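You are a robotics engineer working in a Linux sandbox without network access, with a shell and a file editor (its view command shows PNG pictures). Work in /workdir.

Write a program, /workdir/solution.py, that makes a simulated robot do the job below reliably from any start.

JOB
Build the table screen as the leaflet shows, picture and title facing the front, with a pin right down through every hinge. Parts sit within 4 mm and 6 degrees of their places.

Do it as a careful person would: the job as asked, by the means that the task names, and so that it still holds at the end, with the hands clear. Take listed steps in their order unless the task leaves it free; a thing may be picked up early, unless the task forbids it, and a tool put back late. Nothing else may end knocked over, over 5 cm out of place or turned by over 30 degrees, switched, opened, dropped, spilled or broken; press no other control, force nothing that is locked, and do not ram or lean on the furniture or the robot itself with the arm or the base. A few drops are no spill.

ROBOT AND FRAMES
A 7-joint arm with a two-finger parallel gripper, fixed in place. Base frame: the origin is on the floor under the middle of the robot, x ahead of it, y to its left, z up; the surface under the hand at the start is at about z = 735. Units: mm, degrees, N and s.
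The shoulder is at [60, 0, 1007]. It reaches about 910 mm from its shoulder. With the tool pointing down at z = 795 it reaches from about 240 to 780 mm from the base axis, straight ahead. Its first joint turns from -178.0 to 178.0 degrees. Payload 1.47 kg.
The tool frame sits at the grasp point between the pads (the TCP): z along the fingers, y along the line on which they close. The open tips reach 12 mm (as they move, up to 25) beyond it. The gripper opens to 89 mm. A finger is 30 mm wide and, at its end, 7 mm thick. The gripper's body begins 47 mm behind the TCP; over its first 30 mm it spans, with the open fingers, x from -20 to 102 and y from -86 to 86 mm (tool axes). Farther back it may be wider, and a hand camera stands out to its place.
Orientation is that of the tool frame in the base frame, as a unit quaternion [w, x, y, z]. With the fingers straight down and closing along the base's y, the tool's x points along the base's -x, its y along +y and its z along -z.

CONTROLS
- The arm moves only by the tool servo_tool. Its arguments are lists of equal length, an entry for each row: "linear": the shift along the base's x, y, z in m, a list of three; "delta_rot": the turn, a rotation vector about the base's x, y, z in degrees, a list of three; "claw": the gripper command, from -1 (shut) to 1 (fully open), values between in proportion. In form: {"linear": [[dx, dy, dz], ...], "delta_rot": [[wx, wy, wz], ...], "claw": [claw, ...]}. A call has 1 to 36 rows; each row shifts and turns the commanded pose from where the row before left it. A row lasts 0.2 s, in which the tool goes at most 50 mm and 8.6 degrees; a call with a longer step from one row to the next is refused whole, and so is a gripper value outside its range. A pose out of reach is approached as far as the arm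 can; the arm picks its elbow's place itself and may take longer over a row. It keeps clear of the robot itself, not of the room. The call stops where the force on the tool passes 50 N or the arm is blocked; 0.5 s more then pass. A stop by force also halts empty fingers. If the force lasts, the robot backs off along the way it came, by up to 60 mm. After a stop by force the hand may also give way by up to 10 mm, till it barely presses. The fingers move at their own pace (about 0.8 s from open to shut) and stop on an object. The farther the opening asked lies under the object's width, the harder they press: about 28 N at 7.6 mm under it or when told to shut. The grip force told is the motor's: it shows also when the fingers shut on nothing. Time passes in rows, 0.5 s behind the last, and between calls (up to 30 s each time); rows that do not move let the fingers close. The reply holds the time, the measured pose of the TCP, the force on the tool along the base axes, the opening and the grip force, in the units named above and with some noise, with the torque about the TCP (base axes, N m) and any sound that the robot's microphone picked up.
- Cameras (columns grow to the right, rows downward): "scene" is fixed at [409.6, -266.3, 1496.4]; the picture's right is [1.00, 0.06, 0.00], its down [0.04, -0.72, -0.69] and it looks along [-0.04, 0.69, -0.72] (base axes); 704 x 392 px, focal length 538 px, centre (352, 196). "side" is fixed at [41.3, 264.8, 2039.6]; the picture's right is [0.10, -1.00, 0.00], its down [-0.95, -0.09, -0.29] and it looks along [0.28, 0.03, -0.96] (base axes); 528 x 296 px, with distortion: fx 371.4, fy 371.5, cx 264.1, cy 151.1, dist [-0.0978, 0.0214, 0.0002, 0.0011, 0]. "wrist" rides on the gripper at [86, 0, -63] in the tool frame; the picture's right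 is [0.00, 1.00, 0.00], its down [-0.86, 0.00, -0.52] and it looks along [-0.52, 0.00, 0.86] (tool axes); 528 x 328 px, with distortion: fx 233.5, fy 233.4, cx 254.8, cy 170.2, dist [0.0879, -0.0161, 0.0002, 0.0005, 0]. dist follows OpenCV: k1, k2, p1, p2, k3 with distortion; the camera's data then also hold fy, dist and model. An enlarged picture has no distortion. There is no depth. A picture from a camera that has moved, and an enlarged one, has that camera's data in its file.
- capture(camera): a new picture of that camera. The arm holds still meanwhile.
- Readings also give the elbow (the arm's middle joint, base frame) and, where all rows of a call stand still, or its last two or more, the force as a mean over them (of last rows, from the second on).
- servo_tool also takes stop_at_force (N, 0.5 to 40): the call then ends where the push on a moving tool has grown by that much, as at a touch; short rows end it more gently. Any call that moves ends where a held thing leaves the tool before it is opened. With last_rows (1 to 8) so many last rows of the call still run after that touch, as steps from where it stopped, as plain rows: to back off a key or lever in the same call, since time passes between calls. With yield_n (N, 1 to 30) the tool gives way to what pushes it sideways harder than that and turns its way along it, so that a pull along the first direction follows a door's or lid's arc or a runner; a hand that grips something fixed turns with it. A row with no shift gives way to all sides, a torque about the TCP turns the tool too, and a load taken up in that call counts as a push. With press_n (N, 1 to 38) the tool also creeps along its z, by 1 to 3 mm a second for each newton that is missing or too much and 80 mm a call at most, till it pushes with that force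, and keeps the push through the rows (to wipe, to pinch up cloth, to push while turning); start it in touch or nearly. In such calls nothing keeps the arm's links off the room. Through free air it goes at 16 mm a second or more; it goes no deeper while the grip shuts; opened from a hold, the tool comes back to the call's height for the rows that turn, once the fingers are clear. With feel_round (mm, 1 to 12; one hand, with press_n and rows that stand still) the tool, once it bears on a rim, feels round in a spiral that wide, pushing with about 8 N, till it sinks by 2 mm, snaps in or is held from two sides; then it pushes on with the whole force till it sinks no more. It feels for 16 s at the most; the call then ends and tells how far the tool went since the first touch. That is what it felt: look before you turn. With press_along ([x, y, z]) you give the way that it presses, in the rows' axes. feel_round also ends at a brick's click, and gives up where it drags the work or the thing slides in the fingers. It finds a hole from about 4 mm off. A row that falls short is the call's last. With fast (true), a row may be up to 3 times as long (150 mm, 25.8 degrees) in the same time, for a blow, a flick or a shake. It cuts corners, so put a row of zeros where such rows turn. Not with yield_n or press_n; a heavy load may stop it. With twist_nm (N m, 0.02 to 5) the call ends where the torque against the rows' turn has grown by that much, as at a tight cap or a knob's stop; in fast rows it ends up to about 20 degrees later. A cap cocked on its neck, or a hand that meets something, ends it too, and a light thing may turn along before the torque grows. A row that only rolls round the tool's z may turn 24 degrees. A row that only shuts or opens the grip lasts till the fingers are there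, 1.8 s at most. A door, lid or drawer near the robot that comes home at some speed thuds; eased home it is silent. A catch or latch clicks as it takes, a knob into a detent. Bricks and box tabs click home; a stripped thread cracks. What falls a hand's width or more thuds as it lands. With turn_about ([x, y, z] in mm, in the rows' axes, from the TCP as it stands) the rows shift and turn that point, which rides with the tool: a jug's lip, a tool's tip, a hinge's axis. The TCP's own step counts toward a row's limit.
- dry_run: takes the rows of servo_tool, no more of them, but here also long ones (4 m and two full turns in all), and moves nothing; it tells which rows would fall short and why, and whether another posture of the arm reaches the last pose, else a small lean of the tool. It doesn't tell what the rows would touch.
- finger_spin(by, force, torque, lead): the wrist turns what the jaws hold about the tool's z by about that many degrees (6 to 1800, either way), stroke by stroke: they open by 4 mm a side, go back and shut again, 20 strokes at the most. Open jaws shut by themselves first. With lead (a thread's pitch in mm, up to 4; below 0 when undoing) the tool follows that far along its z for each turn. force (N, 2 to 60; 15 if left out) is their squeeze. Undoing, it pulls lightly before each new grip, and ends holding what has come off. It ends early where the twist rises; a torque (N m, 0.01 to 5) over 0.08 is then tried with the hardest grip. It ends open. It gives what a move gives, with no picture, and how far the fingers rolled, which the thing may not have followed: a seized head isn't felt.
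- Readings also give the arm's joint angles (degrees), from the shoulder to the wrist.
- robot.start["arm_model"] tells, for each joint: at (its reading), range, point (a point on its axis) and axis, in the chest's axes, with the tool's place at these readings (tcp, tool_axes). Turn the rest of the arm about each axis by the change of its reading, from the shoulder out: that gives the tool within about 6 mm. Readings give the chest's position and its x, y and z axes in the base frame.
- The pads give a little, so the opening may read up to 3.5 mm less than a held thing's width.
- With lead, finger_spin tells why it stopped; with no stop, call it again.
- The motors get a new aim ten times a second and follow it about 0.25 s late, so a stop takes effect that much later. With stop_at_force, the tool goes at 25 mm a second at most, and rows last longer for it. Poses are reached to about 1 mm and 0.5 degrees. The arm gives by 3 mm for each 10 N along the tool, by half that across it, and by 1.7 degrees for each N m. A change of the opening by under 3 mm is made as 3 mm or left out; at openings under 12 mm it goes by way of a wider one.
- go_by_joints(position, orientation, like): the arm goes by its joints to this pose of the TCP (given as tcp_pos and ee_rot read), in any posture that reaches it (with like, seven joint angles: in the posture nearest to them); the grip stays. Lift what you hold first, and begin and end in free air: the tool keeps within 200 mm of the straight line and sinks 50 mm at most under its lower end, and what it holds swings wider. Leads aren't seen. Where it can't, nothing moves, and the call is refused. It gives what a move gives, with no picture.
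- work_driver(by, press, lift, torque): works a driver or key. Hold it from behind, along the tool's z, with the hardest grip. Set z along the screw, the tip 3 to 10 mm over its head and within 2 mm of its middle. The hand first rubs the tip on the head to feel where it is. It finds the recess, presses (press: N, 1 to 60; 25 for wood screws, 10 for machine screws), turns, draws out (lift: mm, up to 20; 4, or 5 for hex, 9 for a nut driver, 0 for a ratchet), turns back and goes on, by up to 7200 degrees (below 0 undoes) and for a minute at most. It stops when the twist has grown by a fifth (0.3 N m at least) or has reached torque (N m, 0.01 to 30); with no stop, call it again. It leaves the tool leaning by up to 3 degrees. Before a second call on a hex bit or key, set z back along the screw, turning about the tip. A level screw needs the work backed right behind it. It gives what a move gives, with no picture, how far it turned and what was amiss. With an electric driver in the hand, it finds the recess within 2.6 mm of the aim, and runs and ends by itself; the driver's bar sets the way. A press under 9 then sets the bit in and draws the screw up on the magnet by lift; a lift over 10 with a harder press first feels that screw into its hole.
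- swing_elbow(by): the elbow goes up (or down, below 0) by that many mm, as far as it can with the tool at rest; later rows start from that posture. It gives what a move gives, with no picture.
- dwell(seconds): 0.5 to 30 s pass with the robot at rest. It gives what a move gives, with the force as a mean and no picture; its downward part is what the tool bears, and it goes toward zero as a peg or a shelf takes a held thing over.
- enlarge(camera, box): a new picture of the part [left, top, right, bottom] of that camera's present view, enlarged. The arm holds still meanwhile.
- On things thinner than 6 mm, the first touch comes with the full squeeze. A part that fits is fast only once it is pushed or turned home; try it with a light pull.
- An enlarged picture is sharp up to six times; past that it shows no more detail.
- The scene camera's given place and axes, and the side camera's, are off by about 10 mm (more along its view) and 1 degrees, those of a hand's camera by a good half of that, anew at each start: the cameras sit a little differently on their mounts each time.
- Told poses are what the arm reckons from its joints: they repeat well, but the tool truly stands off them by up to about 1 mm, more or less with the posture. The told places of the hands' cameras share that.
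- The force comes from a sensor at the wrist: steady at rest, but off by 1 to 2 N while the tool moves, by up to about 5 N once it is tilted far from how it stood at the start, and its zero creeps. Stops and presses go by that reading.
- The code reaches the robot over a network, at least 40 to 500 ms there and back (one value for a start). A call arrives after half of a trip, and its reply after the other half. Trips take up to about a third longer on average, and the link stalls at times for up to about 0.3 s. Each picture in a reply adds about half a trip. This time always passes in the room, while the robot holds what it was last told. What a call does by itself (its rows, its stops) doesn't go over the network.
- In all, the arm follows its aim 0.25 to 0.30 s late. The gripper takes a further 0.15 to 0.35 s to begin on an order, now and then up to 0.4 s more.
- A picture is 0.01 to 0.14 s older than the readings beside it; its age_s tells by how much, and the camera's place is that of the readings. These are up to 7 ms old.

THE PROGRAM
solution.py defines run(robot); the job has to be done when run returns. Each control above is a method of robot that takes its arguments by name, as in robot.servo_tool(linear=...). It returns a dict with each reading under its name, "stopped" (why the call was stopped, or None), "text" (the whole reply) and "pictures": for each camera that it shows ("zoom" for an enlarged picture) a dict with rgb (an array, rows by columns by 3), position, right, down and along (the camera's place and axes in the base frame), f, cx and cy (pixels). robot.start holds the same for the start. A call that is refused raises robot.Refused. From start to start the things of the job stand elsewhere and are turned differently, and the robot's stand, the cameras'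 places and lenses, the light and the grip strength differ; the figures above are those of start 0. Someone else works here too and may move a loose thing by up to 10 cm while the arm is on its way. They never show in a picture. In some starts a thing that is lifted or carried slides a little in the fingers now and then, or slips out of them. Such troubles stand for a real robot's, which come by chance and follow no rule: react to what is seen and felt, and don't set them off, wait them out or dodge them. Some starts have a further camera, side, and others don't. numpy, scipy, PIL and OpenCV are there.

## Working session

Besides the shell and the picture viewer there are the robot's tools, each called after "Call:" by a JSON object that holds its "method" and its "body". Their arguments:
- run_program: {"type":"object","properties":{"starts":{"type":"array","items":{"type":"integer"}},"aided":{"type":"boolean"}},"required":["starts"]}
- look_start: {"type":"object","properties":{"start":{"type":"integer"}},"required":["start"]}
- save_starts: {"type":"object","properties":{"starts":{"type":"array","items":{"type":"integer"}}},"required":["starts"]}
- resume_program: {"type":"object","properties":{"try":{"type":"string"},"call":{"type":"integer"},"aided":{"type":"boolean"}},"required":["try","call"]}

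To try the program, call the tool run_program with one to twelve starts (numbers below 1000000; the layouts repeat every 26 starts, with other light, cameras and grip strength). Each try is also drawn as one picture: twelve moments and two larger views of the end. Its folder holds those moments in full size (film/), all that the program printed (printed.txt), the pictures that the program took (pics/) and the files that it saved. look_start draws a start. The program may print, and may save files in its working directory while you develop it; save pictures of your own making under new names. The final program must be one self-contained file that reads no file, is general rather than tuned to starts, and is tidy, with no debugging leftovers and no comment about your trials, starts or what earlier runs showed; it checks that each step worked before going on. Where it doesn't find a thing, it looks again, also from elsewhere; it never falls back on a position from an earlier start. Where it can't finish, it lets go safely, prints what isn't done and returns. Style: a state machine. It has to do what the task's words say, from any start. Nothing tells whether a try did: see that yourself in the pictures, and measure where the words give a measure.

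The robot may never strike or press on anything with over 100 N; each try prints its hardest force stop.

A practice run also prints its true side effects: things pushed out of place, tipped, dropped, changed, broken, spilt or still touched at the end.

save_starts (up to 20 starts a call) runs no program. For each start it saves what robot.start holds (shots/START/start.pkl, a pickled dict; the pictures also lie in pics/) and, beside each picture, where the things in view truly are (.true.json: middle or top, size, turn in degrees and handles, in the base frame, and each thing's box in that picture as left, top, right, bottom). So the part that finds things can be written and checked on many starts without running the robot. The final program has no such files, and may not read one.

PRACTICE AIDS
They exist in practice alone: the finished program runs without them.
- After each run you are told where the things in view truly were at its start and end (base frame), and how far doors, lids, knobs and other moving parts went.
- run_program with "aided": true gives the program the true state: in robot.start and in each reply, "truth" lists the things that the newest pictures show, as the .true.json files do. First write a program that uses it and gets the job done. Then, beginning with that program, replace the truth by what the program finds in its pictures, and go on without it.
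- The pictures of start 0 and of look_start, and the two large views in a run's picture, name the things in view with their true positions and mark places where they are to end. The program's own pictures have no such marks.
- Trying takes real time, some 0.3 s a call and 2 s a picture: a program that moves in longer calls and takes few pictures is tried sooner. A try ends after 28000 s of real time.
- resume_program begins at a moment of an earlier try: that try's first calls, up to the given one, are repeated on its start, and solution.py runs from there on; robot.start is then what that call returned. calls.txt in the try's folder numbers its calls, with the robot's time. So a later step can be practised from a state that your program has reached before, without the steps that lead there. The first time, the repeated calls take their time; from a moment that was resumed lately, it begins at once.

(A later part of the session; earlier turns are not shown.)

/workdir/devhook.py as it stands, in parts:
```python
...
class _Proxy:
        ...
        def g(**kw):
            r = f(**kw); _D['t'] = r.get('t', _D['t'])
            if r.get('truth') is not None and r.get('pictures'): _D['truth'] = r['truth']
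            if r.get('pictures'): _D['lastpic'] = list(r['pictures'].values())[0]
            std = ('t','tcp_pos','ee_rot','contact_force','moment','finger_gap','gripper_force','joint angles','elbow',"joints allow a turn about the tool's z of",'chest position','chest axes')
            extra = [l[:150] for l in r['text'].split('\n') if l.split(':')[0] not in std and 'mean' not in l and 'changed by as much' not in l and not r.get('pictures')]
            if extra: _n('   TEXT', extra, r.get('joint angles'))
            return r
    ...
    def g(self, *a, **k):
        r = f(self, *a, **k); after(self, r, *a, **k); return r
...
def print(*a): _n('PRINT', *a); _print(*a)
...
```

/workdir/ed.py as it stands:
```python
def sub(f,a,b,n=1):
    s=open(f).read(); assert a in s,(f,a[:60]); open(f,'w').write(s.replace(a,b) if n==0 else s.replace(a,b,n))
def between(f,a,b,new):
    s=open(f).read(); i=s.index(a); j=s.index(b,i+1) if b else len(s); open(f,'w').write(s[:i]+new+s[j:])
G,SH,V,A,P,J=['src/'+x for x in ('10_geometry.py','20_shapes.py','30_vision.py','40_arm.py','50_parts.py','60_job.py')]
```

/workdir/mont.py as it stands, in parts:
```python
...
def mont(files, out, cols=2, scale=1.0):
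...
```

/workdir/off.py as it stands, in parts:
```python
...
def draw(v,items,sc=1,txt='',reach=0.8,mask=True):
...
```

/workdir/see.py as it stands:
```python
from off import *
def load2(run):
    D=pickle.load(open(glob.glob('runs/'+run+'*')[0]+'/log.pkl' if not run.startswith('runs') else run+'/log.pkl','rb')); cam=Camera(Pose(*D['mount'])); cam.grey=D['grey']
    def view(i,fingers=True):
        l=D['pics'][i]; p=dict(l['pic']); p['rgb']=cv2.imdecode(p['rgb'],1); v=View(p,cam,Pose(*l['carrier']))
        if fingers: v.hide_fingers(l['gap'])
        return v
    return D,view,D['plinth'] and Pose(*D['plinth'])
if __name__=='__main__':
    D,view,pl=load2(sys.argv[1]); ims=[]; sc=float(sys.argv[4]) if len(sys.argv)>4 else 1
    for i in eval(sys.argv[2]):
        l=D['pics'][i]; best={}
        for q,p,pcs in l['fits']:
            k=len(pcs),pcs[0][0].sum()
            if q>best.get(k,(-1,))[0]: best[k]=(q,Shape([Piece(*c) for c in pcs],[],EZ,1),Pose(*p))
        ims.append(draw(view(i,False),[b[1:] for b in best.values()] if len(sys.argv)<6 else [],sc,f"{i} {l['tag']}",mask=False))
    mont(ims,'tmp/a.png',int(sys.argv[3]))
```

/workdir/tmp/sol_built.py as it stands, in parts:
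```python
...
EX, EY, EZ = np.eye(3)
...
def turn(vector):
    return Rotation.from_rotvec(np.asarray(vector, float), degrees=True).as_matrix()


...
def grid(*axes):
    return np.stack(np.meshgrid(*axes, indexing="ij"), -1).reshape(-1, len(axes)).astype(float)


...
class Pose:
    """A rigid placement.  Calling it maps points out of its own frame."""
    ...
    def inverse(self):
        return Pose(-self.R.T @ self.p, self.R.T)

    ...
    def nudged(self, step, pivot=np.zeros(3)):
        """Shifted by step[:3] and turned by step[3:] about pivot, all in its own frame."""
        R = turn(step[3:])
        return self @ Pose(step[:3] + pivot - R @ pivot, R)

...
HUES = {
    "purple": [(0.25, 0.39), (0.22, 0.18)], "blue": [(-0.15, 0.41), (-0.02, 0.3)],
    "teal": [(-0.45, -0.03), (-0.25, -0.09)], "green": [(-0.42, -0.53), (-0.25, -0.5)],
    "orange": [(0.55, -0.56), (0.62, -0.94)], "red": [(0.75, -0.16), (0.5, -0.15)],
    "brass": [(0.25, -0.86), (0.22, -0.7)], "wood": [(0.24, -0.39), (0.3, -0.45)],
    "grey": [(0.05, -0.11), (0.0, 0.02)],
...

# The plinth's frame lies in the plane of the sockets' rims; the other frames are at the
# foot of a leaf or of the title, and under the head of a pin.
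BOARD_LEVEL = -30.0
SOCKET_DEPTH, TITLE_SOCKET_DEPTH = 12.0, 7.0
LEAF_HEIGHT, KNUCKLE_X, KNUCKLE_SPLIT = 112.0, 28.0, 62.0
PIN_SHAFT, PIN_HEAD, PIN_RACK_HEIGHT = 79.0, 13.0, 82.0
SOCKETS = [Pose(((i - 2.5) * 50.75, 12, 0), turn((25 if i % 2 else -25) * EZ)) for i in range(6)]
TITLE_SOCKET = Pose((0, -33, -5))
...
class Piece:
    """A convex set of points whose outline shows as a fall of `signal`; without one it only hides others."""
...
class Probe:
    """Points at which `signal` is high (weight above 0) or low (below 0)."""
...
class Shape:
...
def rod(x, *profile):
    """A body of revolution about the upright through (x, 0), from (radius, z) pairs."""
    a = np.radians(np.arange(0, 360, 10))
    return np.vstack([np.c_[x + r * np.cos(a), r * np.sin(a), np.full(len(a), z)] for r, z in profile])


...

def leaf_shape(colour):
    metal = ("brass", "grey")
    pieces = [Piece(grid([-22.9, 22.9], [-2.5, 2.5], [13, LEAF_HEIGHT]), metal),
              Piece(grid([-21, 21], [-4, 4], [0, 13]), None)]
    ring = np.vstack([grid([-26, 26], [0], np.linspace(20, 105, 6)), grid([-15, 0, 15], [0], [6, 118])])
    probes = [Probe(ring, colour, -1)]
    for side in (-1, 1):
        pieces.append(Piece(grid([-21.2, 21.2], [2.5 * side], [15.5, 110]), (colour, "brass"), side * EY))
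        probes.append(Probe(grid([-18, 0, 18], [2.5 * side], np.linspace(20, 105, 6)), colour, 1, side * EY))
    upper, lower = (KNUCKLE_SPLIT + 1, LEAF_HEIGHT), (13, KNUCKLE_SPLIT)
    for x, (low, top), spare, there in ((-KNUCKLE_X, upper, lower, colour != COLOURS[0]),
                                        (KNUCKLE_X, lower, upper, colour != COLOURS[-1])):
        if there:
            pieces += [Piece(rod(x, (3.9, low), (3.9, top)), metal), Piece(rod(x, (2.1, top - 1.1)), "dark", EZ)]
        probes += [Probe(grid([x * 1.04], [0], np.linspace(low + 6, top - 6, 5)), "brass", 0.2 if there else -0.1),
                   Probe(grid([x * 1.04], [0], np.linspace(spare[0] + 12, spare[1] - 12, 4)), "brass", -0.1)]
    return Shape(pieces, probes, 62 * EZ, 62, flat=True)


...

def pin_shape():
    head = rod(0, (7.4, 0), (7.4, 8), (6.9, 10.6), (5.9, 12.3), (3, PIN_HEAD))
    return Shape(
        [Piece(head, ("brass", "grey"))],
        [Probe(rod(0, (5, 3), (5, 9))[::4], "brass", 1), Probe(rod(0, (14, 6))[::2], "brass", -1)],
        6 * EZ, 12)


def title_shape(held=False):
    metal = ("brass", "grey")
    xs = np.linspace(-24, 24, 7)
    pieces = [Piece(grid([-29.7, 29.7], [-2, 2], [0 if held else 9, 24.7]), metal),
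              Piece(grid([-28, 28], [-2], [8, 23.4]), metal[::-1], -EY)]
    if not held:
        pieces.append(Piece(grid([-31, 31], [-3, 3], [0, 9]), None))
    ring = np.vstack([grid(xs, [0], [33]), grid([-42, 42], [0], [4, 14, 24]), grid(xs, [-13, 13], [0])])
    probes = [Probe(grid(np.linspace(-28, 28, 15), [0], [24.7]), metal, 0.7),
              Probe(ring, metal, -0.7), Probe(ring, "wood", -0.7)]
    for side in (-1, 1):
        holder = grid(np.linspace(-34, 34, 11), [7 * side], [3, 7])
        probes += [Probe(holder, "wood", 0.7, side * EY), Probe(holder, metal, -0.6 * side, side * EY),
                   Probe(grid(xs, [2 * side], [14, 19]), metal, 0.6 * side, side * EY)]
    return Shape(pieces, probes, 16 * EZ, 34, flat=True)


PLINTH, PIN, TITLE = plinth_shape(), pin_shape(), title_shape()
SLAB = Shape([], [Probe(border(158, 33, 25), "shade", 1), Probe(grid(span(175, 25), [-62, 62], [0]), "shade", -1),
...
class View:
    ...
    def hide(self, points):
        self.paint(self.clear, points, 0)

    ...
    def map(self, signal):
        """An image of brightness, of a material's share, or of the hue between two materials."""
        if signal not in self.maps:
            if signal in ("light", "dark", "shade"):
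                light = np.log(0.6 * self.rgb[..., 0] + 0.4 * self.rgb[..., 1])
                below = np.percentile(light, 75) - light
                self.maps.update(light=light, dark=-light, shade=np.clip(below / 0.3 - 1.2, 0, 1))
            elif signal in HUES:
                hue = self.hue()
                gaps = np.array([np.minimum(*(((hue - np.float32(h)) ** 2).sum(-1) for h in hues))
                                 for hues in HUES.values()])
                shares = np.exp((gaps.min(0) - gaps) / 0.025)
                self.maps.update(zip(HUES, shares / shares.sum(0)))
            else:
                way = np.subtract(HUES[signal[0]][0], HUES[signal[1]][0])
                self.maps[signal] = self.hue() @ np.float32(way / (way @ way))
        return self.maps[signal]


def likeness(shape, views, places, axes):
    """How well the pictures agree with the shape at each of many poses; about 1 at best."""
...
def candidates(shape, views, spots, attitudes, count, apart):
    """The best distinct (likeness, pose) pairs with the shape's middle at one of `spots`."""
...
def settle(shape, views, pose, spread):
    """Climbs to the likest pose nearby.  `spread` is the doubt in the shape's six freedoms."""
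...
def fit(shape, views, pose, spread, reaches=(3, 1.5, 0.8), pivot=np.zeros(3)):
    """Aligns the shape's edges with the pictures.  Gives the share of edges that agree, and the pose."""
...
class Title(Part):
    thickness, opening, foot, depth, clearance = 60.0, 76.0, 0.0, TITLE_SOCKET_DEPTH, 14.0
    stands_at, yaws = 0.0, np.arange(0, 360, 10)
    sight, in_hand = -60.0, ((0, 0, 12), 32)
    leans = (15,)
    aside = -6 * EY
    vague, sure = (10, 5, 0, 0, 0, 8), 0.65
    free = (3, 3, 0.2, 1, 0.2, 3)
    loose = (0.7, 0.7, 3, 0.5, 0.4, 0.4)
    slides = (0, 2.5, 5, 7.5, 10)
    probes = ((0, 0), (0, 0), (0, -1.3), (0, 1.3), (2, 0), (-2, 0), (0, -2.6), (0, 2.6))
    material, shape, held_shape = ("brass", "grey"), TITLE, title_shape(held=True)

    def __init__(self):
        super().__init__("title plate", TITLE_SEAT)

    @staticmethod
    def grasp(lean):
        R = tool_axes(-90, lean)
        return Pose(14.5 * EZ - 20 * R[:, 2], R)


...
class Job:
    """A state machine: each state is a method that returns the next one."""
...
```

View /workdir/runs/021_start64/film.png

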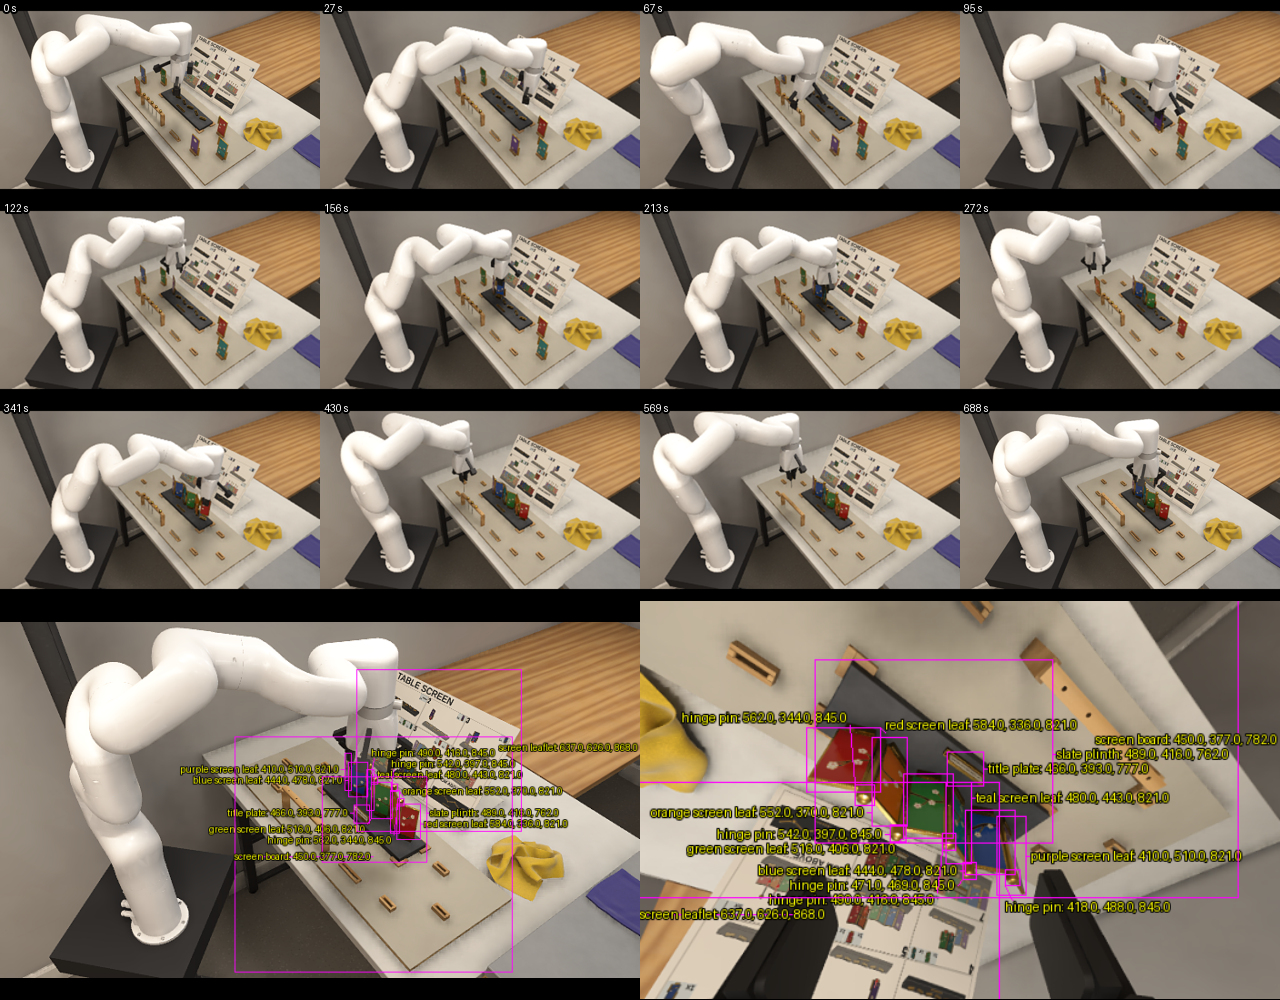

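```bash
cd /workdir && cp -r src src_v1 && cat > t_list.py <<'E'
from see import *
ims=[]
for run in ('020_start0','020_start2','020_start5','020_start8'):
    D,view,pl=load2(run); seen=set()
    for i,l in enumerate(D['pics']):
        t=l.get('thing')
        if t and tuple(t['centre']) not in seen:
            seen.add(tuple(t['centre'])); print(run,i,t['name'],pl.inverse()(t['centre']),t['yaw'],t['tilt'])
            ims.append(cv2.resize(draw(view(i,False),[],1,f"{run[-1]} {i} {t['name'][:6]} {t['tilt']}",mask=False),(352,219),interpolation=cv2.INTER_AREA))
print(view(i).rgb.shape,len(ims))
mont(ims,'tmp/a.png',4)
E
python3 t_list.py
```

```text
020_start0 38 purple screen leaf [-113.9  -19.6   15.9] -144.0 90
020_start0 40 red screen leaf [157.6 -64.7 -13.1] -41.0 104
020_start0 42 hinge pin [-64.4 -94.5 -25.1] -49.0 85
020_start0 44 title plate [  62.2 -117.8  -28.1] -45.0 90
020_start2 43 blue screen leaf [-333.5 -125.7  -21.3] -42.0 96
020_start2 45 teal screen leaf [ 334.1 -125.5  -21.3] -45.0 96
020_start2 47 red screen leaf [268.3  10.9  -2.3] -105.0 90
020_start2 49 hinge pin [  35.  -228.1  -31.3] -1.0 76
020_start2 51 hinge pin [  67.5 -153.2  -25.3] -42.0 85
020_start2 53 hinge pin [-28.  -49.3  -2.3] -25.0 93
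020_start2 55 title plate [ 122.6 -147.5  -24.3] -49.0 107
020_start5 37 blue screen leaf [-329.6   -4.3  -20.7] -46.0 96
020_start5 39 orange screen leaf [ -72.2 -118.9  -25.7] -45.0 90
020_start5 41 red screen leaf [249.5  -0.8  -1.7] -136.0 90
020_start5 43 hinge pin [ -26.9 -124.6  -24.7] -48.0 85
020_start5 45 title plate [ 123.  -148.6  -22.7] -39.0 107
020_start8 41 blue screen leaf [-321.2 -122.1  -19.3] -30.0 97
020_start8 43 teal screen leaf [335.1  -5.1 -20.3] -45.0 96
020_start8 45 orange screen leaf [-68.  -36.   -5.3] -43.0 75
020_start8 47 red screen leaf [246.    6.3  -1.3] -137.0 90
020_start8 49 hinge pin [-124.6 -102.4  -24.3] -41.0 85
(328, 528, 3) 21
```

View /workdir/tmp/a.png

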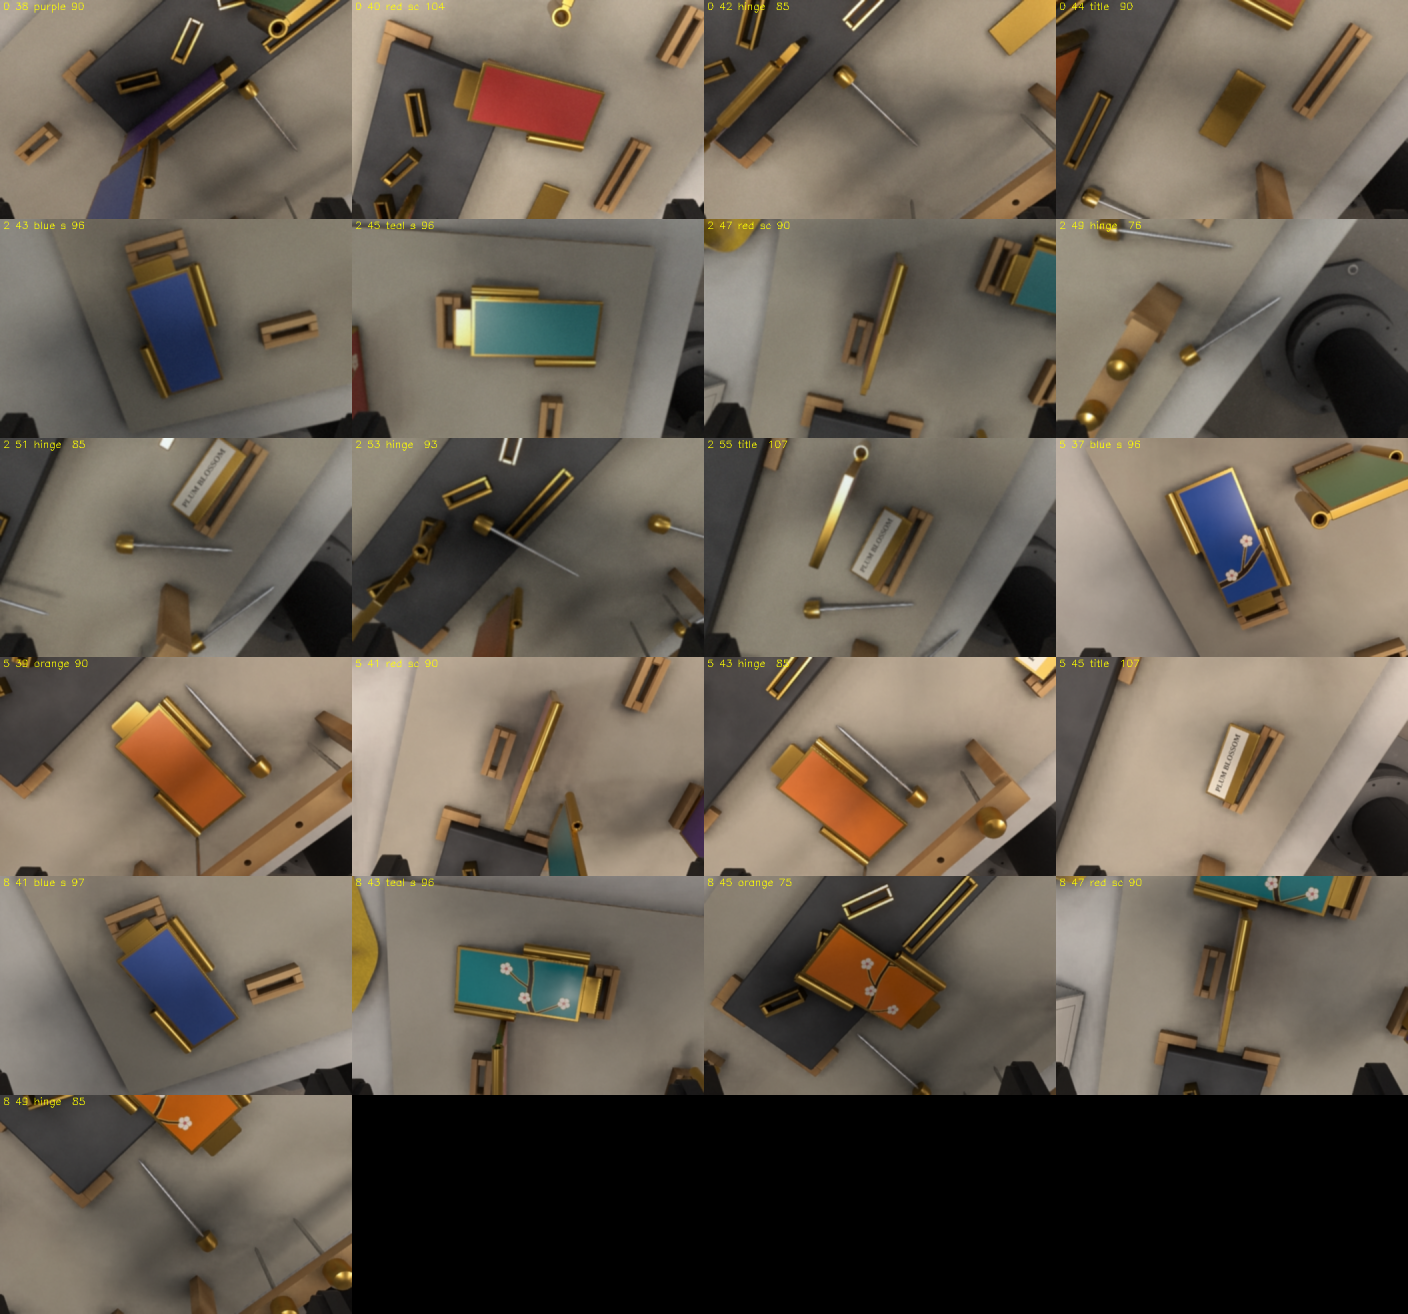

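```bash
cd /workdir && cat > e1.py <<'E'
from ed import *
sub(SH,'''def leaf_shape(colour):
    metal = ("brass", "grey")
    pieces = [Piece(grid([-22.9, 22.9], [-2.5, 2.5], [13, LEAF_HEIGHT]), metal),
              Piece(grid([-21, 21], [-4, 4], [0, 13]), None)]
    ring = np.vstack([grid([-26, 26], [0], np.linspace(20, 105, 6)), grid([-15, 0, 15], [0], [6, 118])])
    probes = [Probe(ring, colour, -1)]
''','''def leaf_shape(colour, bare=False):
    """A leaf in a holder or socket; a bare one also shows its tab."""
    pieces = [Piece(grid([-22.9, 22.9], [-2.5, 2.5], [13, LEAF_HEIGHT]), METAL),
              Piece(grid([-14, 14], [-2.5, 2.5], [0, 13]), METAL) if bare else Piece(grid([-21, 21], [-4, 4], [0, 13]), None)]
    ring = np.vstack([grid([-26, 26], [0], np.linspace(20, 105, 6)), grid([-15, 0, 15], [0], [6, 118])])
    probes = [Probe(ring, colour, -1)]
    if bare:
        probes += [Probe(grid([-9, 0, 9], [0], [4, 9]), "brass", 0.15), Probe(grid([-9, 0, 9], [0], [117, 122]), "brass", -0.15)]
''')
sub(SH,'''def pin_shape():
    head = rod(0, (7.4, 0), (7.4, 8), (6.9, 10.6), (5.9, 12.3), (3, PIN_HEAD))
    return Shape(
        [Piece(head, ("brass", "grey"))],
        [Probe(rod(0, (5, 3), (5, 9))[::4], "brass", 1), Probe(rod(0, (14, 6))[::2], "brass", -1)],
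        6 * EZ, 12)
''','''def pin_shape(bare=False):
    """A pin that hangs by its head; a bare one also shows its shaft."""
    head = Piece(rod(0, (7.4, 0), (7.4, 8), (6.9, 10.6), (5.9, 12.3), (3, PIN_HEAD)), METAL)
    inside = rod(0, (5, 3), (5, 9))[::4]
    if not bare:
        return Shape([head], [Probe(inside, "brass", 1), Probe(rod(0, (14, 6))[::2], "brass", -1)], 6 * EZ, 12)
    along = np.linspace(-72, -8, 17)
    return Shape(
        [head, Piece(rod(0, (1.6, 0), (1.6, 5 - PIN_SHAFT), (0.5, -PIN_SHAFT)), "line")],
        [Probe(inside, "brass", 0.4), Probe(np.vstack([grid([-13, 13], [0], [0, 6, 12]), grid([0], [0], [19])]), "brass", -0.4),
         Probe(grid([0], [0], along), "line", 0.7), Probe(grid([-6, 6], [0], along), "line", -0.5),
         Probe(grid([0], [0], along), "brass", -0.5)],
        6 * EZ, 80)
''')
between(SH,'def title_shape','PLINTH, PIN, TITLE','''def title_shape(bare=False):
    """The title plate in its holder or socket, or bare."""
    xs = np.linspace(-24, 24, 7)
    pieces = [Piece(grid([-29.7, 29.7], [-2, 2], [0 if bare else 9, 24.7]), METAL),
              Piece(grid([-28, 28], [-2], [8, 23.4]), METAL[::-1], -EY)]
    if bare:
        ring = np.vstack([grid(xs, [0], [-6, 31]), grid([-36, 36], [0], [4, 12, 20])])
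        probes = [Probe(ring, "brass", -0.7), Probe(grid(xs, [2], [3, 9, 15, 21]), "brass", 1, EY),
                  Probe(grid(xs, [-2], [2, 5.5]), "brass", 1, -EY), Probe(grid(xs, [-2], [12, 19]), "brass", -0.7, -EY)]
        return Shape(pieces, probes, 12 * EZ, 34, flat=True)
    pieces.append(Piece(grid([-31, 31], [-3, 3], [0, 9]), None))
    ring = np.vstack([grid(xs, [0], [33]), grid([-42, 42], [0], [4, 14, 24]), grid(xs, [-13, 13], [0])])
    probes = [Probe(grid(np.linspace(-28, 28, 15), [0], [24.7]), METAL, 0.7),
              Probe(ring, METAL, -0.7), Probe(ring, "wood", -0.7)]
    for side in (-1, 1):
        holder = grid(np.linspace(-34, 34, 11), [7 * side], [3, 7])
        probes += [Probe(holder, "wood", 0.7, side * EY), Probe(holder, METAL, -0.6 * side, side * EY),
                   Probe(grid(xs, [2 * side], [14, 19]), METAL, 0.6 * side, side * EY)]
    return Shape(pieces, probes, 16 * EZ, 34, flat=True)


''')
sub(SH,'(3.9, top)), metal)','(3.9, top)), METAL)')
sub(SH,'("brass", "grey")','METAL',0)
sub(SH,'''}

# The plinth''','''}
METAL = ("brass", "grey")   # as a signal: how far a hue lies from the second toward the first

# The plinth''')
sub(P,'title_shape(held=True)','title_shape(bare=True)')
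sub(V,'''            elif signal in HUES:''','''            elif signal == "line":
                ground = cv2.medianBlur(self.rgb.clip(0, 255).astype(np.uint8), 19).astype(np.float32)
                self.maps[signal] = cv2.GaussianBlur(np.clip(abs(np.log(self.rgb / ground)).max(-1) / 0.2, 0, 1), (0, 0), 1)
            elif signal in HUES:''')
sub(V,'''"""An image of brightness, of a material's share, or of the hue between two materials."""''','''"""An image of brightness, of thin lines, of a material's share, or of the hue between two materials."""''')
E
python3 e1.py; cat > t_fall.py <<'E'
from see import *
RESTS={'leaf':[((0,0,0),(62,74,79,92)),((90,0,0),(4,12,22,34)),((-90,0,0),(4,12,22,34)),((0,90,0),(23,40,53)),((0,-90,0),(23,40,53))],
 'pin':[((86,0,0),(-5,7,24,37))],'title':[((0,0,0),(12,20,29)),((90,0,0),(2,7,19,30)),((-90,0,0),(2,7,19,30))]}
ims=[]; want=sys.argv[1]
for run in ('020_start0','020_start2','020_start5','020_start8'):
    D,view,pl=load2(run); seen=set(); sv=[i for i,l in enumerate(D['pics']) if l['tag'].startswith('survey')][-8:]
    j=Job.__new__(Job); j.plinth=pl; j.views=[view(i) for i in sv[:4]]; cache={}
    for i,l in enumerate(D['pics']):
        t=l.get('thing')
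        if not t or tuple(t['centre']) in seen: continue
        seen.add(tuple(t['centre'])); n=t['name'].split()[0]; kind={'hinge':'pin','title':'title'}.get(n,'leaf')
        if kind!=want: continue
        shape,mat=(pin_shape(True),'brass') if kind=='pin' else (title_shape(True),'brass') if kind=='title' else (leaf_shape(n,True),n)
        c={'purple': (4.5, 0, 56), 'red': (-4.5, 0, 56), 'hinge': (0, 0, -32), 'title': (0, 0, 12.4)}.get(n, (0, 0, 56))
        t0=time.time()
        if n not in cache:
            found=[]
            for rest,hs in RESTS[kind]:
                spots=np.vstack([j.spots(mat,h) for h in hs])
                found+=candidates(shape,j.views,spots,[turn(y*EZ)@turn(rest) for y in np.arange(0,360,4 if kind=='pin' else 15)],8,30)
            cache[n]=sorted(found,key=lambda f:-f[0])
        found=cache[n]; d=[np.linalg.norm(p(c)-t['centre']) for s,p in found]
        print(run,i,n,t['tilt'],len(spots),'%.1fs'%(time.time()-t0),' '.join('%.2f/%d/%d'%(s,x,p.tilt) for (s,p),x in list(zip(found,d))[:8]))
        k=next((k for k,x in enumerate(d) if x<30),None)
        if k is None: continue
        guess=found[k][1]; vs=[view(i),view(i+1)]; res=[]
        for flip in ((0,0,0),(0,0,180),(0,180,0),(180,0,0))[:1 if kind=='pin' else 4]:
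            s,p=settle(shape,vs,guess.nudged(np.r_[0,0,0,flip],shape.middle),(4,4,4,5,4,0) if kind=='pin' else (5,6,5,9,7,9))
            a,p=fit(shape,vs,p,(3,3,3,3,3,0.01 if kind=='pin' else 3),(4,2,1.2,0.8),shape.middle); res.append((a+s/2,s,a,p))
        print('     ',' '.join('%.2f+%.2f'%r[1:3] for r in res),end=' '); _,s,a,p=max(res,key=lambda r:r[0]); print('err',p(c)-t['centre'],'tilt %.1f'%p.tilt,'%.1fs'%(time.time()-t0))
        ims.append(cv2.resize(draw(vs[0],[(shape,p)],1,f"{run[-1]} {i}",mask=False),(352,219),interpolation=cv2.INTER_AREA))
mont(ims,f'tmp/a_{want}.png',4)
E
nproc; for k in leaf pin title; do python3 t_fall.py $k > tmp/o_$k.txt 2>&1 & done; wait; cat tmp/o_leaf.txt tmp/o_pin.txt tmp/o_title.txt
```

```text
2
020_start0 38 purple 90 1265 8.0s 1.03/1/89 0.85/10/89 0.71/16/89 0.65/14/89 0.64/34/89 0.61/31/89 0.57/31/89 0.54/28/89
      0.82+0.63 0.56+0.59 0.47+0.54 0.65+0.52 err [-0.1 -0.3 -0. ] tilt 89.8 9.4s
020_start0 40 red 104 1675 9.6s 0.64/11/89 0.60/8/89 0.51/5/89 0.49/12/89 0.47/23/89 0.43/26/89 0.38/63/89 0.38/47/89
      1.27+0.94 1.03+0.77 0.81+0.61 0.85+0.62 err [ 0.4 -0.2 -0. ] tilt 103.9 11.0s
020_start2 43 blue 96 778 5.1s 1.18/9/89 0.78/28/89 0.72/9/89 0.62/70/0 0.55/28/89 0.54/28/89 0.53/14/89 0.51/95/0
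      1.46+0.86 0.94+0.57 1.26+0.71 0.75+0.37 err [0.3 0.2 1.5] tilt 96.7 6.4s
020_start2 45 teal 96 906 5.3s 1.27/9/89 0.91/3/89 0.89/28/89 0.70/54/0 0.65/84/0 0.57/43/89 0.57/14/89 0.55/33/89
      1.39+0.84 0.91+0.59 1.26+0.68 0.77+0.45 err [ 0.3 -0.2  0.7] tilt 96.7 6.5s
020_start2 47 red 90 1156 6.5s 1.10/13/89 1.02/2/89 0.91/20/89 0.89/9/89 0.85/9/89 0.75/30/89 0.62/37/89 0.60/55/89
      0.18+0.12 0.18+0.12 0.19+0.12 0.18+0.11 err [ -2.4 -20.1   5.6] tilt 81.8 7.8s
020_start5 37 blue 96 849 5.0s 1.06/15/89 0.95/25/89 0.79/12/89 0.74/61/0 0.62/89/0 0.58/120/0 0.57/38/89 0.53/38/89
      1.47+0.87 1.00+0.57 1.21+0.77 0.67+0.34 err [-0.3 -0.1  0.1] tilt 96.2 6.2s
020_start5 39 orange 90 2054 11.8s 0.90/0/89 0.52/0/89 0.51/29/89 0.50/37/89 0.46/351/89 0.44/36/89 0.43/352/89 0.41/352/89
      1.25+0.80 0.81+0.59 1.07+0.73 0.65+0.37 err [ 0.   0.3 -0.2] tilt 90.4 13.0s
020_start5 41 red 90 969 3.7s 0.84/6/89 0.77/5/89 0.70/33/89 0.67/54/89 0.66/12/89 0.65/38/89 0.60/36/89 0.56/26/89
      0.23+0.13 0.32+0.15 0.26+0.13 0.21+0.08 err [ 3.7  2.6 -9. ] tilt 89.6 4.5s
020_start8 41 blue 97 1106 3.7s 1.29/10/89 0.89/26/89 0.86/10/89 0.76/26/89 0.67/14/89 0.65/14/89 0.64/48/89 0.61/89/0
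      1.45+0.87 0.97+0.62 1.26+0.72 0.66+0.48 err [-0.2 -0.2 -1.3] tilt 96.6 4.4s
020_start8 43 teal 96 943 3.0s 1.11/9/89 0.91/24/89 0.84/7/89 0.83/29/89 0.70/63/0 0.64/125/0 0.63/95/0 0.53/63/89
      1.36+0.84 0.93+0.62 1.15+0.75 0.71+0.53 err [-0.8 -0.9 -0.9] tilt 96.0 3.7s
020_start8 45 orange 75 2704 10.3s 0.63/4/89 0.53/3/89 0.52/8/89 0.50/7/89 0.50/30/89 0.48/28/89 0.46/40/89 0.43/32/89
      1.43+0.77 0.95+0.48 1.30+0.72 0.71+0.25 err [-0.8 -0.4 -0.7] tilt 74.9 11.0s
020_start8 47 red 90 1345 4.8s 0.89/4/89 0.81/9/89 0.73/9/89 0.70/47/89 0.69/10/89 0.55/42/89 0.54/39/89 0.53/26/89
      0.90+0.76 0.64+0.62 0.56+0.64 0.75+0.61 err [-0.1 -0.6 -2.5] tilt 90.2 5.5s
020_start0 42 hinge 85 9425 34.2s 0.52/61/86 0.48/202/86 0.47/62/86 0.43/75/86 0.43/79/86 0.43/82/86 0.42/91/86 0.42/124/86
020_start2 49 hinge 76 8777 29.6s 0.66/73/86 0.63/106/86 0.62/304/86 0.61/409/86 0.60/335/86 0.59/411/86 0.56/47/86 0.56/354/86
020_start2 51 hinge 85 8777 0.0s 0.66/123/86 0.63/155/86 0.62/250/86 0.61/429/86 0.60/290/86 0.59/428/86 0.56/81/86 0.56/375/86
020_start2 53 hinge 93 8777 0.0s 0.66/170/86 0.63/182/86 0.62/345/86 0.61/339/86 0.60/395/86 0.59/335/86 0.56/202/86 0.56/295/86
020_start5 43 hinge 85 9601 24.2s 0.58/304/86 0.52/340/86 0.48/313/86 0.47/321/86 0.47/71/86 0.46/201/86 0.46/88/86 0.45/59/86
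020_start8 49 hinge 85 9426 24.4s 0.56/171/86 0.56/229/86 0.51/409/86 0.50/225/86 0.47/377/86 0.45/380/86 0.44/468/86 0.43/175/86
Traceback (most recent call last):
  File "/workdir/t_fall.py", line 32, in <module>
    mont(ims,f'tmp/a_{want}.png',4)
    ~~~~^^^^^^^^^^^^^^^^^^^^^^^^^^^
  File "/workdir/mont.py", line 5, in mont
    h=max(i.shape[0] for i in ims); w=max(i.shape[1] for i in ims)
ValueError: max() iterable argument is empty
020_start0 44 title 90 9276 20.2s 0.76/118/89 0.71/107/0 0.68/3/89 0.60/383/89 0.59/39/0 0.59/390/0 0.57/256/89 0.57/337/89
      0.94+0.97 0.71+0.24 0.94+0.96 0.71+0.24 err [-0.2 -0.5  0.8] tilt 98.6 21.1s
020_start2 55 title 107 8524 18.4s 0.85/169/89 0.77/265/0 0.73/256/89 0.72/275/89 0.70/424/89 0.63/163/0 0.59/87/89 0.59/352/89
020_start5 45 title 107 9277 19.3s 0.79/232/89 0.76/178/89 0.70/238/0 0.64/394/89 0.61/161/89 0.61/455/89 0.61/461/89 0.60/358/89
      0.93+0.79 0.75+0.70 0.92+0.45 0.69+0.71 err [1.2 0.  0.3] tilt 95.5 20.2s
```

```bash
cd /workdir && cat > t_m.py <<'E'
from see import *
ims=[]
for run,k in (('020_start2',2),('020_start5',1)):
    D,view,pl=load2(run); sv=[i for i,l in enumerate(D['pics']) if l['tag'].startswith('survey')][-8:]
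    v=view(sv[k]); g=lambda m:cv2.cvtColor((m*255).clip(0,255).astype(np.uint8),cv2.COLOR_GRAY2BGR)
    ims+=[draw(v,[],1,run,mask=False),g(v.map('line')),g(v.map('brass'))]
mont(ims,'tmp/a.png',3)
E
python3 t_m.py
```

```text
(no output)
```

View /workdir/tmp/a.png

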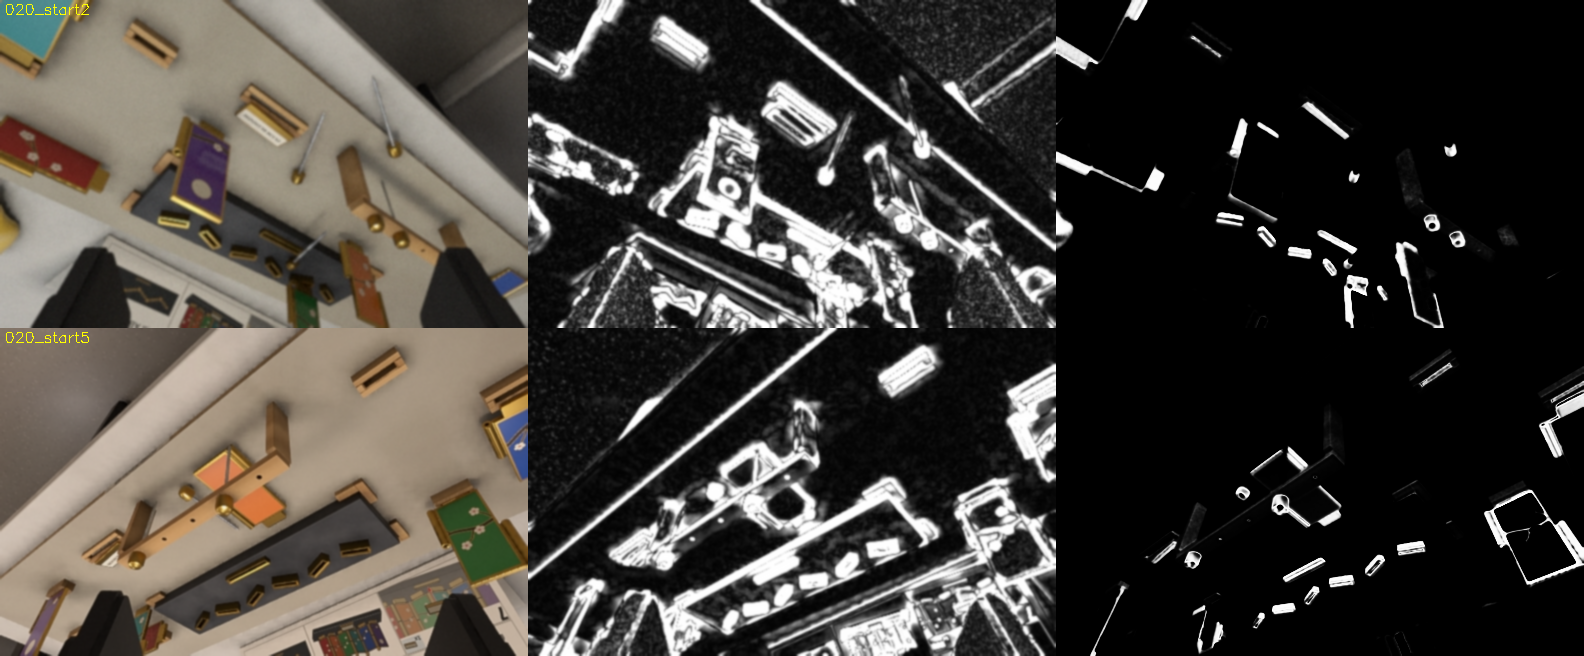

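```bash
cd /workdir && cat > t_fall.py <<'E'
from see import *
RESTS={'leaf':[((0,0,0),(62,74,79,92)),((90,0,0),(4,12,22,34)),((-90,0,0),(4,12,22,34)),((0,90,0),(23,40,53)),((0,-90,0),(23,40,53))],
 'pin':[((0,0,0),(-5,7,15,24,37))],'title':[((0,0,0),(12,20,29)),((90,0,0),(2,7,19,30)),((-90,0,0),(2,7,19,30))]}
ims=[]; want=sys.argv[1]
FL=turn([(0,0,0),(0,0,180),(0,180,0),(180,0,0)])
PV=np.array([turn(y*EZ)@turn(t*EX) for y in range(0,360,2) for t in range(70,108,4)])
for run in ('020_start0','020_start2','020_start5','020_start8'):
    D,view,pl=load2(run); seen=set(); sv=[i for i,l in enumerate(D['pics']) if l['tag'].startswith('survey')][-8:]
    j=Job.__new__(Job); j.plinth=pl; j.views=[view(i) for i in sv]; cache={}
    for v in j.views:
        for s in SOCKETS: v.hide((pl@s)(grid([-18,18],[-6.5,6.5],[-13,1])))
        v.hide((pl@TITLE_SOCKET)(grid([-34,34],[-6,6],[-8,1])))
        v.hide(pl(grid([-180,50],[-183,-163],[42,66])))
        for t in {tuple(t['centre']): t for p in D['pics'][-30:] for t in p['truth'] if p['t']>=D['pics'][sv[0]]['t']}.values():
            if 'screen leaf' in t['name'] and 'leaflet' not in t['name'] and t['tilt']<10: v.hide(Pose(t['centre'],turn(t['yaw']*EZ))(grid([-33,33],[-5,5],[-57,57])))
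    for i,l in enumerate(D['pics']):
        t=l.get('thing')
        if not t or tuple(t['centre']) in seen: continue
        seen.add(tuple(t['centre'])); n=t['name'].split()[0]; kind={'hinge':'pin','title':'title'}.get(n,'leaf')
        if kind!=want: continue
        shape,mat=(pin_shape(True),'brass') if kind=='pin' else (title_shape(True),'brass') if kind=='title' else (leaf_shape(n,True),n)
        rough=PIN if kind=='pin' else shape
        c={'purple': (4.5, 0, 56), 'red': (-4.5, 0, 56), 'hinge': (0, 0, -32), 'title': (0, 0, 12.4)}.get(n, (0, 0, 56))
        t0=time.time()
        if n not in cache:
            found=[]
            for rest,hs in RESTS[kind]:
                spots=np.vstack([j.spots(mat,h) for h in hs])
                found+=candidates(rough,j.views,spots,[turn(y*EZ)@turn(rest) for y in np.arange(0,360,360 if kind=='pin' else 15)],8,30)
            cache[n]=sorted(found,key=lambda f:-f[0])
        found=cache[n]; d=[np.linalg.norm(p(c if kind!='pin' else (0,0,6))-t['centre']) for s,p in found]
        print(run,i,n,t['tilt'],len(spots),'%.1fs'%(time.time()-t0),' '.join('%.2f/%d/%d'%(s,x,p.tilt) for (s,p),x in list(zip(found,d))[:8]))
        k=next((k for k,x in enumerate(d) if x<(46 if kind=='pin' else 30)),None)
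        if k is None: continue
        guess=found[k][1]; vs=[view(i),view(i+1)]; res=[]
        sp=(4,4,5,0,0,0) if kind=='pin' else (5,6,5,9,7,9)
        s0,guess=settle(rough,vs,guess,sp)
        at=guess.R@(PV if kind=='pin' else FL); pls=guess(shape.middle)-at@shape.middle
        for k in np.argsort(-likeness(shape,vs,pls,at))[:4]:
            s,p=settle(shape,vs,Pose(pls[k],at[k]),(1.5,1.5,1.5,3,2,0) if kind=='pin' else np.array(sp)/2)
            a,p=fit(shape,vs,p,(3,3,3,3,3,0.01 if kind=='pin' else 3),(4,2,1.2,0.8) if kind!='pin' else (2,1.2,0.8),shape.middle); res.append((a+s/2,s,a,p))
        print('     %.2f|'%s0,' '.join('%.2f+%.2f'%r[1:3] for r in res),end=' '); _,s,a,p=max(res,key=lambda r:r[0]); print('err',p(c)-t['centre'],'tilt %.1f'%p.tilt,'%.1fs'%(time.time()-t0))
        ims.append(cv2.resize(draw(vs[0],[(shape,p)],1,f"{run[-1]} {i}",mask=False),(352,219),interpolation=cv2.INTER_AREA))
mont(ims,f'tmp/a_{want}.png',4)
E
for k in pin title; do python3 t_fall.py $k > tmp/o_$k.txt 2>&1 & done; wait; cat tmp/o_pin.txt tmp/o_title.txt
```

```text
020_start0 42 hinge 85 5025 0.7s 0.61/38/0 0.55/150/0 0.53/242/0 0.49/111/0 0.47/139/0 0.43/81/0 0.33/115/0 0.32/116/0
     0.93| 0.92+0.64 0.92+0.63 0.92+0.60 0.92+0.62 err [ 0.1  0.  -2.2] tilt 82.5 1.4s
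020_start2 49 hinge 76 4306 0.7s 0.69/408/0 0.66/35/0 0.66/330/0 0.54/404/0 0.53/303/0 0.53/287/0 0.53/343/0 0.51/233/0
     0.92| 0.91+0.57 0.91+0.56 0.91+0.56 0.90+0.55 err [0.5 0.9 0.7] tilt 75.3 1.3s
020_start2 51 hinge 85 4306 0.0s 0.69/418/0 0.66/86/0 0.66/271/0 0.54/427/0 0.53/225/0 0.53/240/0 0.53/295/0 0.51/181/0
020_start2 53 hinge 93 4306 0.0s 0.69/317/0 0.66/167/0 0.66/357/0 0.54/345/0 0.53/255/0 0.53/348/0 0.53/395/0 0.51/43/0
     0.93| 0.89+0.65 0.88+0.55 0.88+0.55 0.69+0.54 err [0.1 0.3 0.8] tilt 92.2 0.7s
020_start5 43 hinge 85 5563 0.7s 0.63/69/0 0.55/73/0 0.54/39/0 0.54/305/0 0.50/22/0 0.47/367/0 0.46/354/0 0.44/85/0
     0.86| 0.94+0.63 0.94+0.65 0.94+0.63 0.93+0.61 err [0.7 0.1 0. ] tilt 85.0 1.4s
020_start8 49 hinge 85 7272 0.8s 0.70/205/0 0.69/63/0 0.62/38/0 0.57/467/0 0.50/118/0 0.49/493/0 0.47/223/0 0.46/342/0
     0.88| 0.94+0.67 0.94+0.67 0.94+0.67 0.94+0.66 err [-1.1 -0.8 -3.9] tilt 81.7 1.5s
020_start0 44 title 90 3797 10.6s 0.91/3/89 0.70/14/89 0.69/226/89 0.60/19/0 0.54/182/89 0.42/24/89 0.41/132/89 0.41/335/0
     0.94| 0.94+0.97 0.94+0.98 0.61+0.55 0.60+0.53 err [-0.2 -0.5  0.8] tilt 81.5 11.3s
020_start2 55 title 107 3222 8.3s 0.66/424/89 0.64/4/89 0.64/177/89 0.56/17/0 0.51/265/0 0.51/469/89 0.50/224/89 0.49/451/0
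     0.94| 0.94+0.89 0.45+0.84 0.45+0.82 0.01+0.48 err [ 0.6 -0.5 -0. ] tilt 105.3 8.9s
020_start5 45 title 107 4134 11.1s 0.67/231/89 0.65/455/89 0.65/5/89 0.63/461/0 0.61/168/89 0.54/15/0 0.52/238/0 0.51/173/0
     0.92| 0.93+0.79 0.46+0.71 0.46+0.71 0.09+0.45 err [1.2 0.  0.3] tilt 95.6 11.8s
```

```bash
cd /workdir && python3 - <<'E'
import re,glob,numpy as np
R={}
for f in glob.glob('runs/021*/notes.txt')+glob.glob('runs/015*/notes.txt'):
    part=''
    for l in open(f):
        w=l.split()
        if len(w)>2 and w[1]=='examine': part='leaf' if w[3]=='leaf' else w[2]
        if len(w)>2 and w[1] in('measure','seen'):
            q=[float(x) for x in re.search(r'#\d+ \[([^\]]*)\]',l).group(1).split() if x[0] not in 'sc']
            if w[1]=='measure':
                if part!='title': R.setdefault('seat '+part,[]).append(q[-1]); R.setdefault('held '+part,[]).append(max(q[:-1]))
                else: R.setdefault('held title',[]).append(max(q))
            else: R.setdefault('seen '+('leaf' if w[3]=='leaf' else w[2]),[]).append(max(q))
for k,r in R.items(): print(k,len(r),np.percentile(r,[0,2,10,50,100]).round(2))
E
grep -h -B2 -A3 "slipped" runs/013_start10/notes.txt runs/015_start29/notes.txt | cut -c1-170; grep -h "" runs/015_start29/calls.txt | head -3 | cut -c1-200
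```

```text
seat leaf 106 [0.81 0.85 0.88 0.99 1.  ]
held leaf 106 [0.33 0.37 0.72 0.82 0.86]
seen leaf 187 [0.58 0.62 0.65 0.82 0.94]
seat pin 75 [0.76 0.78 0.85 0.9  0.96]
held pin 75 [0.86 0.88 0.92 0.97 1.  ]
seen pin 75 [0.73 0.73 0.76 0.82 0.88]
held title 15 [0.98 0.98 0.99 1.   1.  ]
seen title 15 [0.96 0.96 0.96 0.97 0.98]
1 1.7 s servo_tool
2 5.9 s servo_tool
3 6.1 s enlargegrep: runs/013_start10/notes.txt: No such file or directory
```

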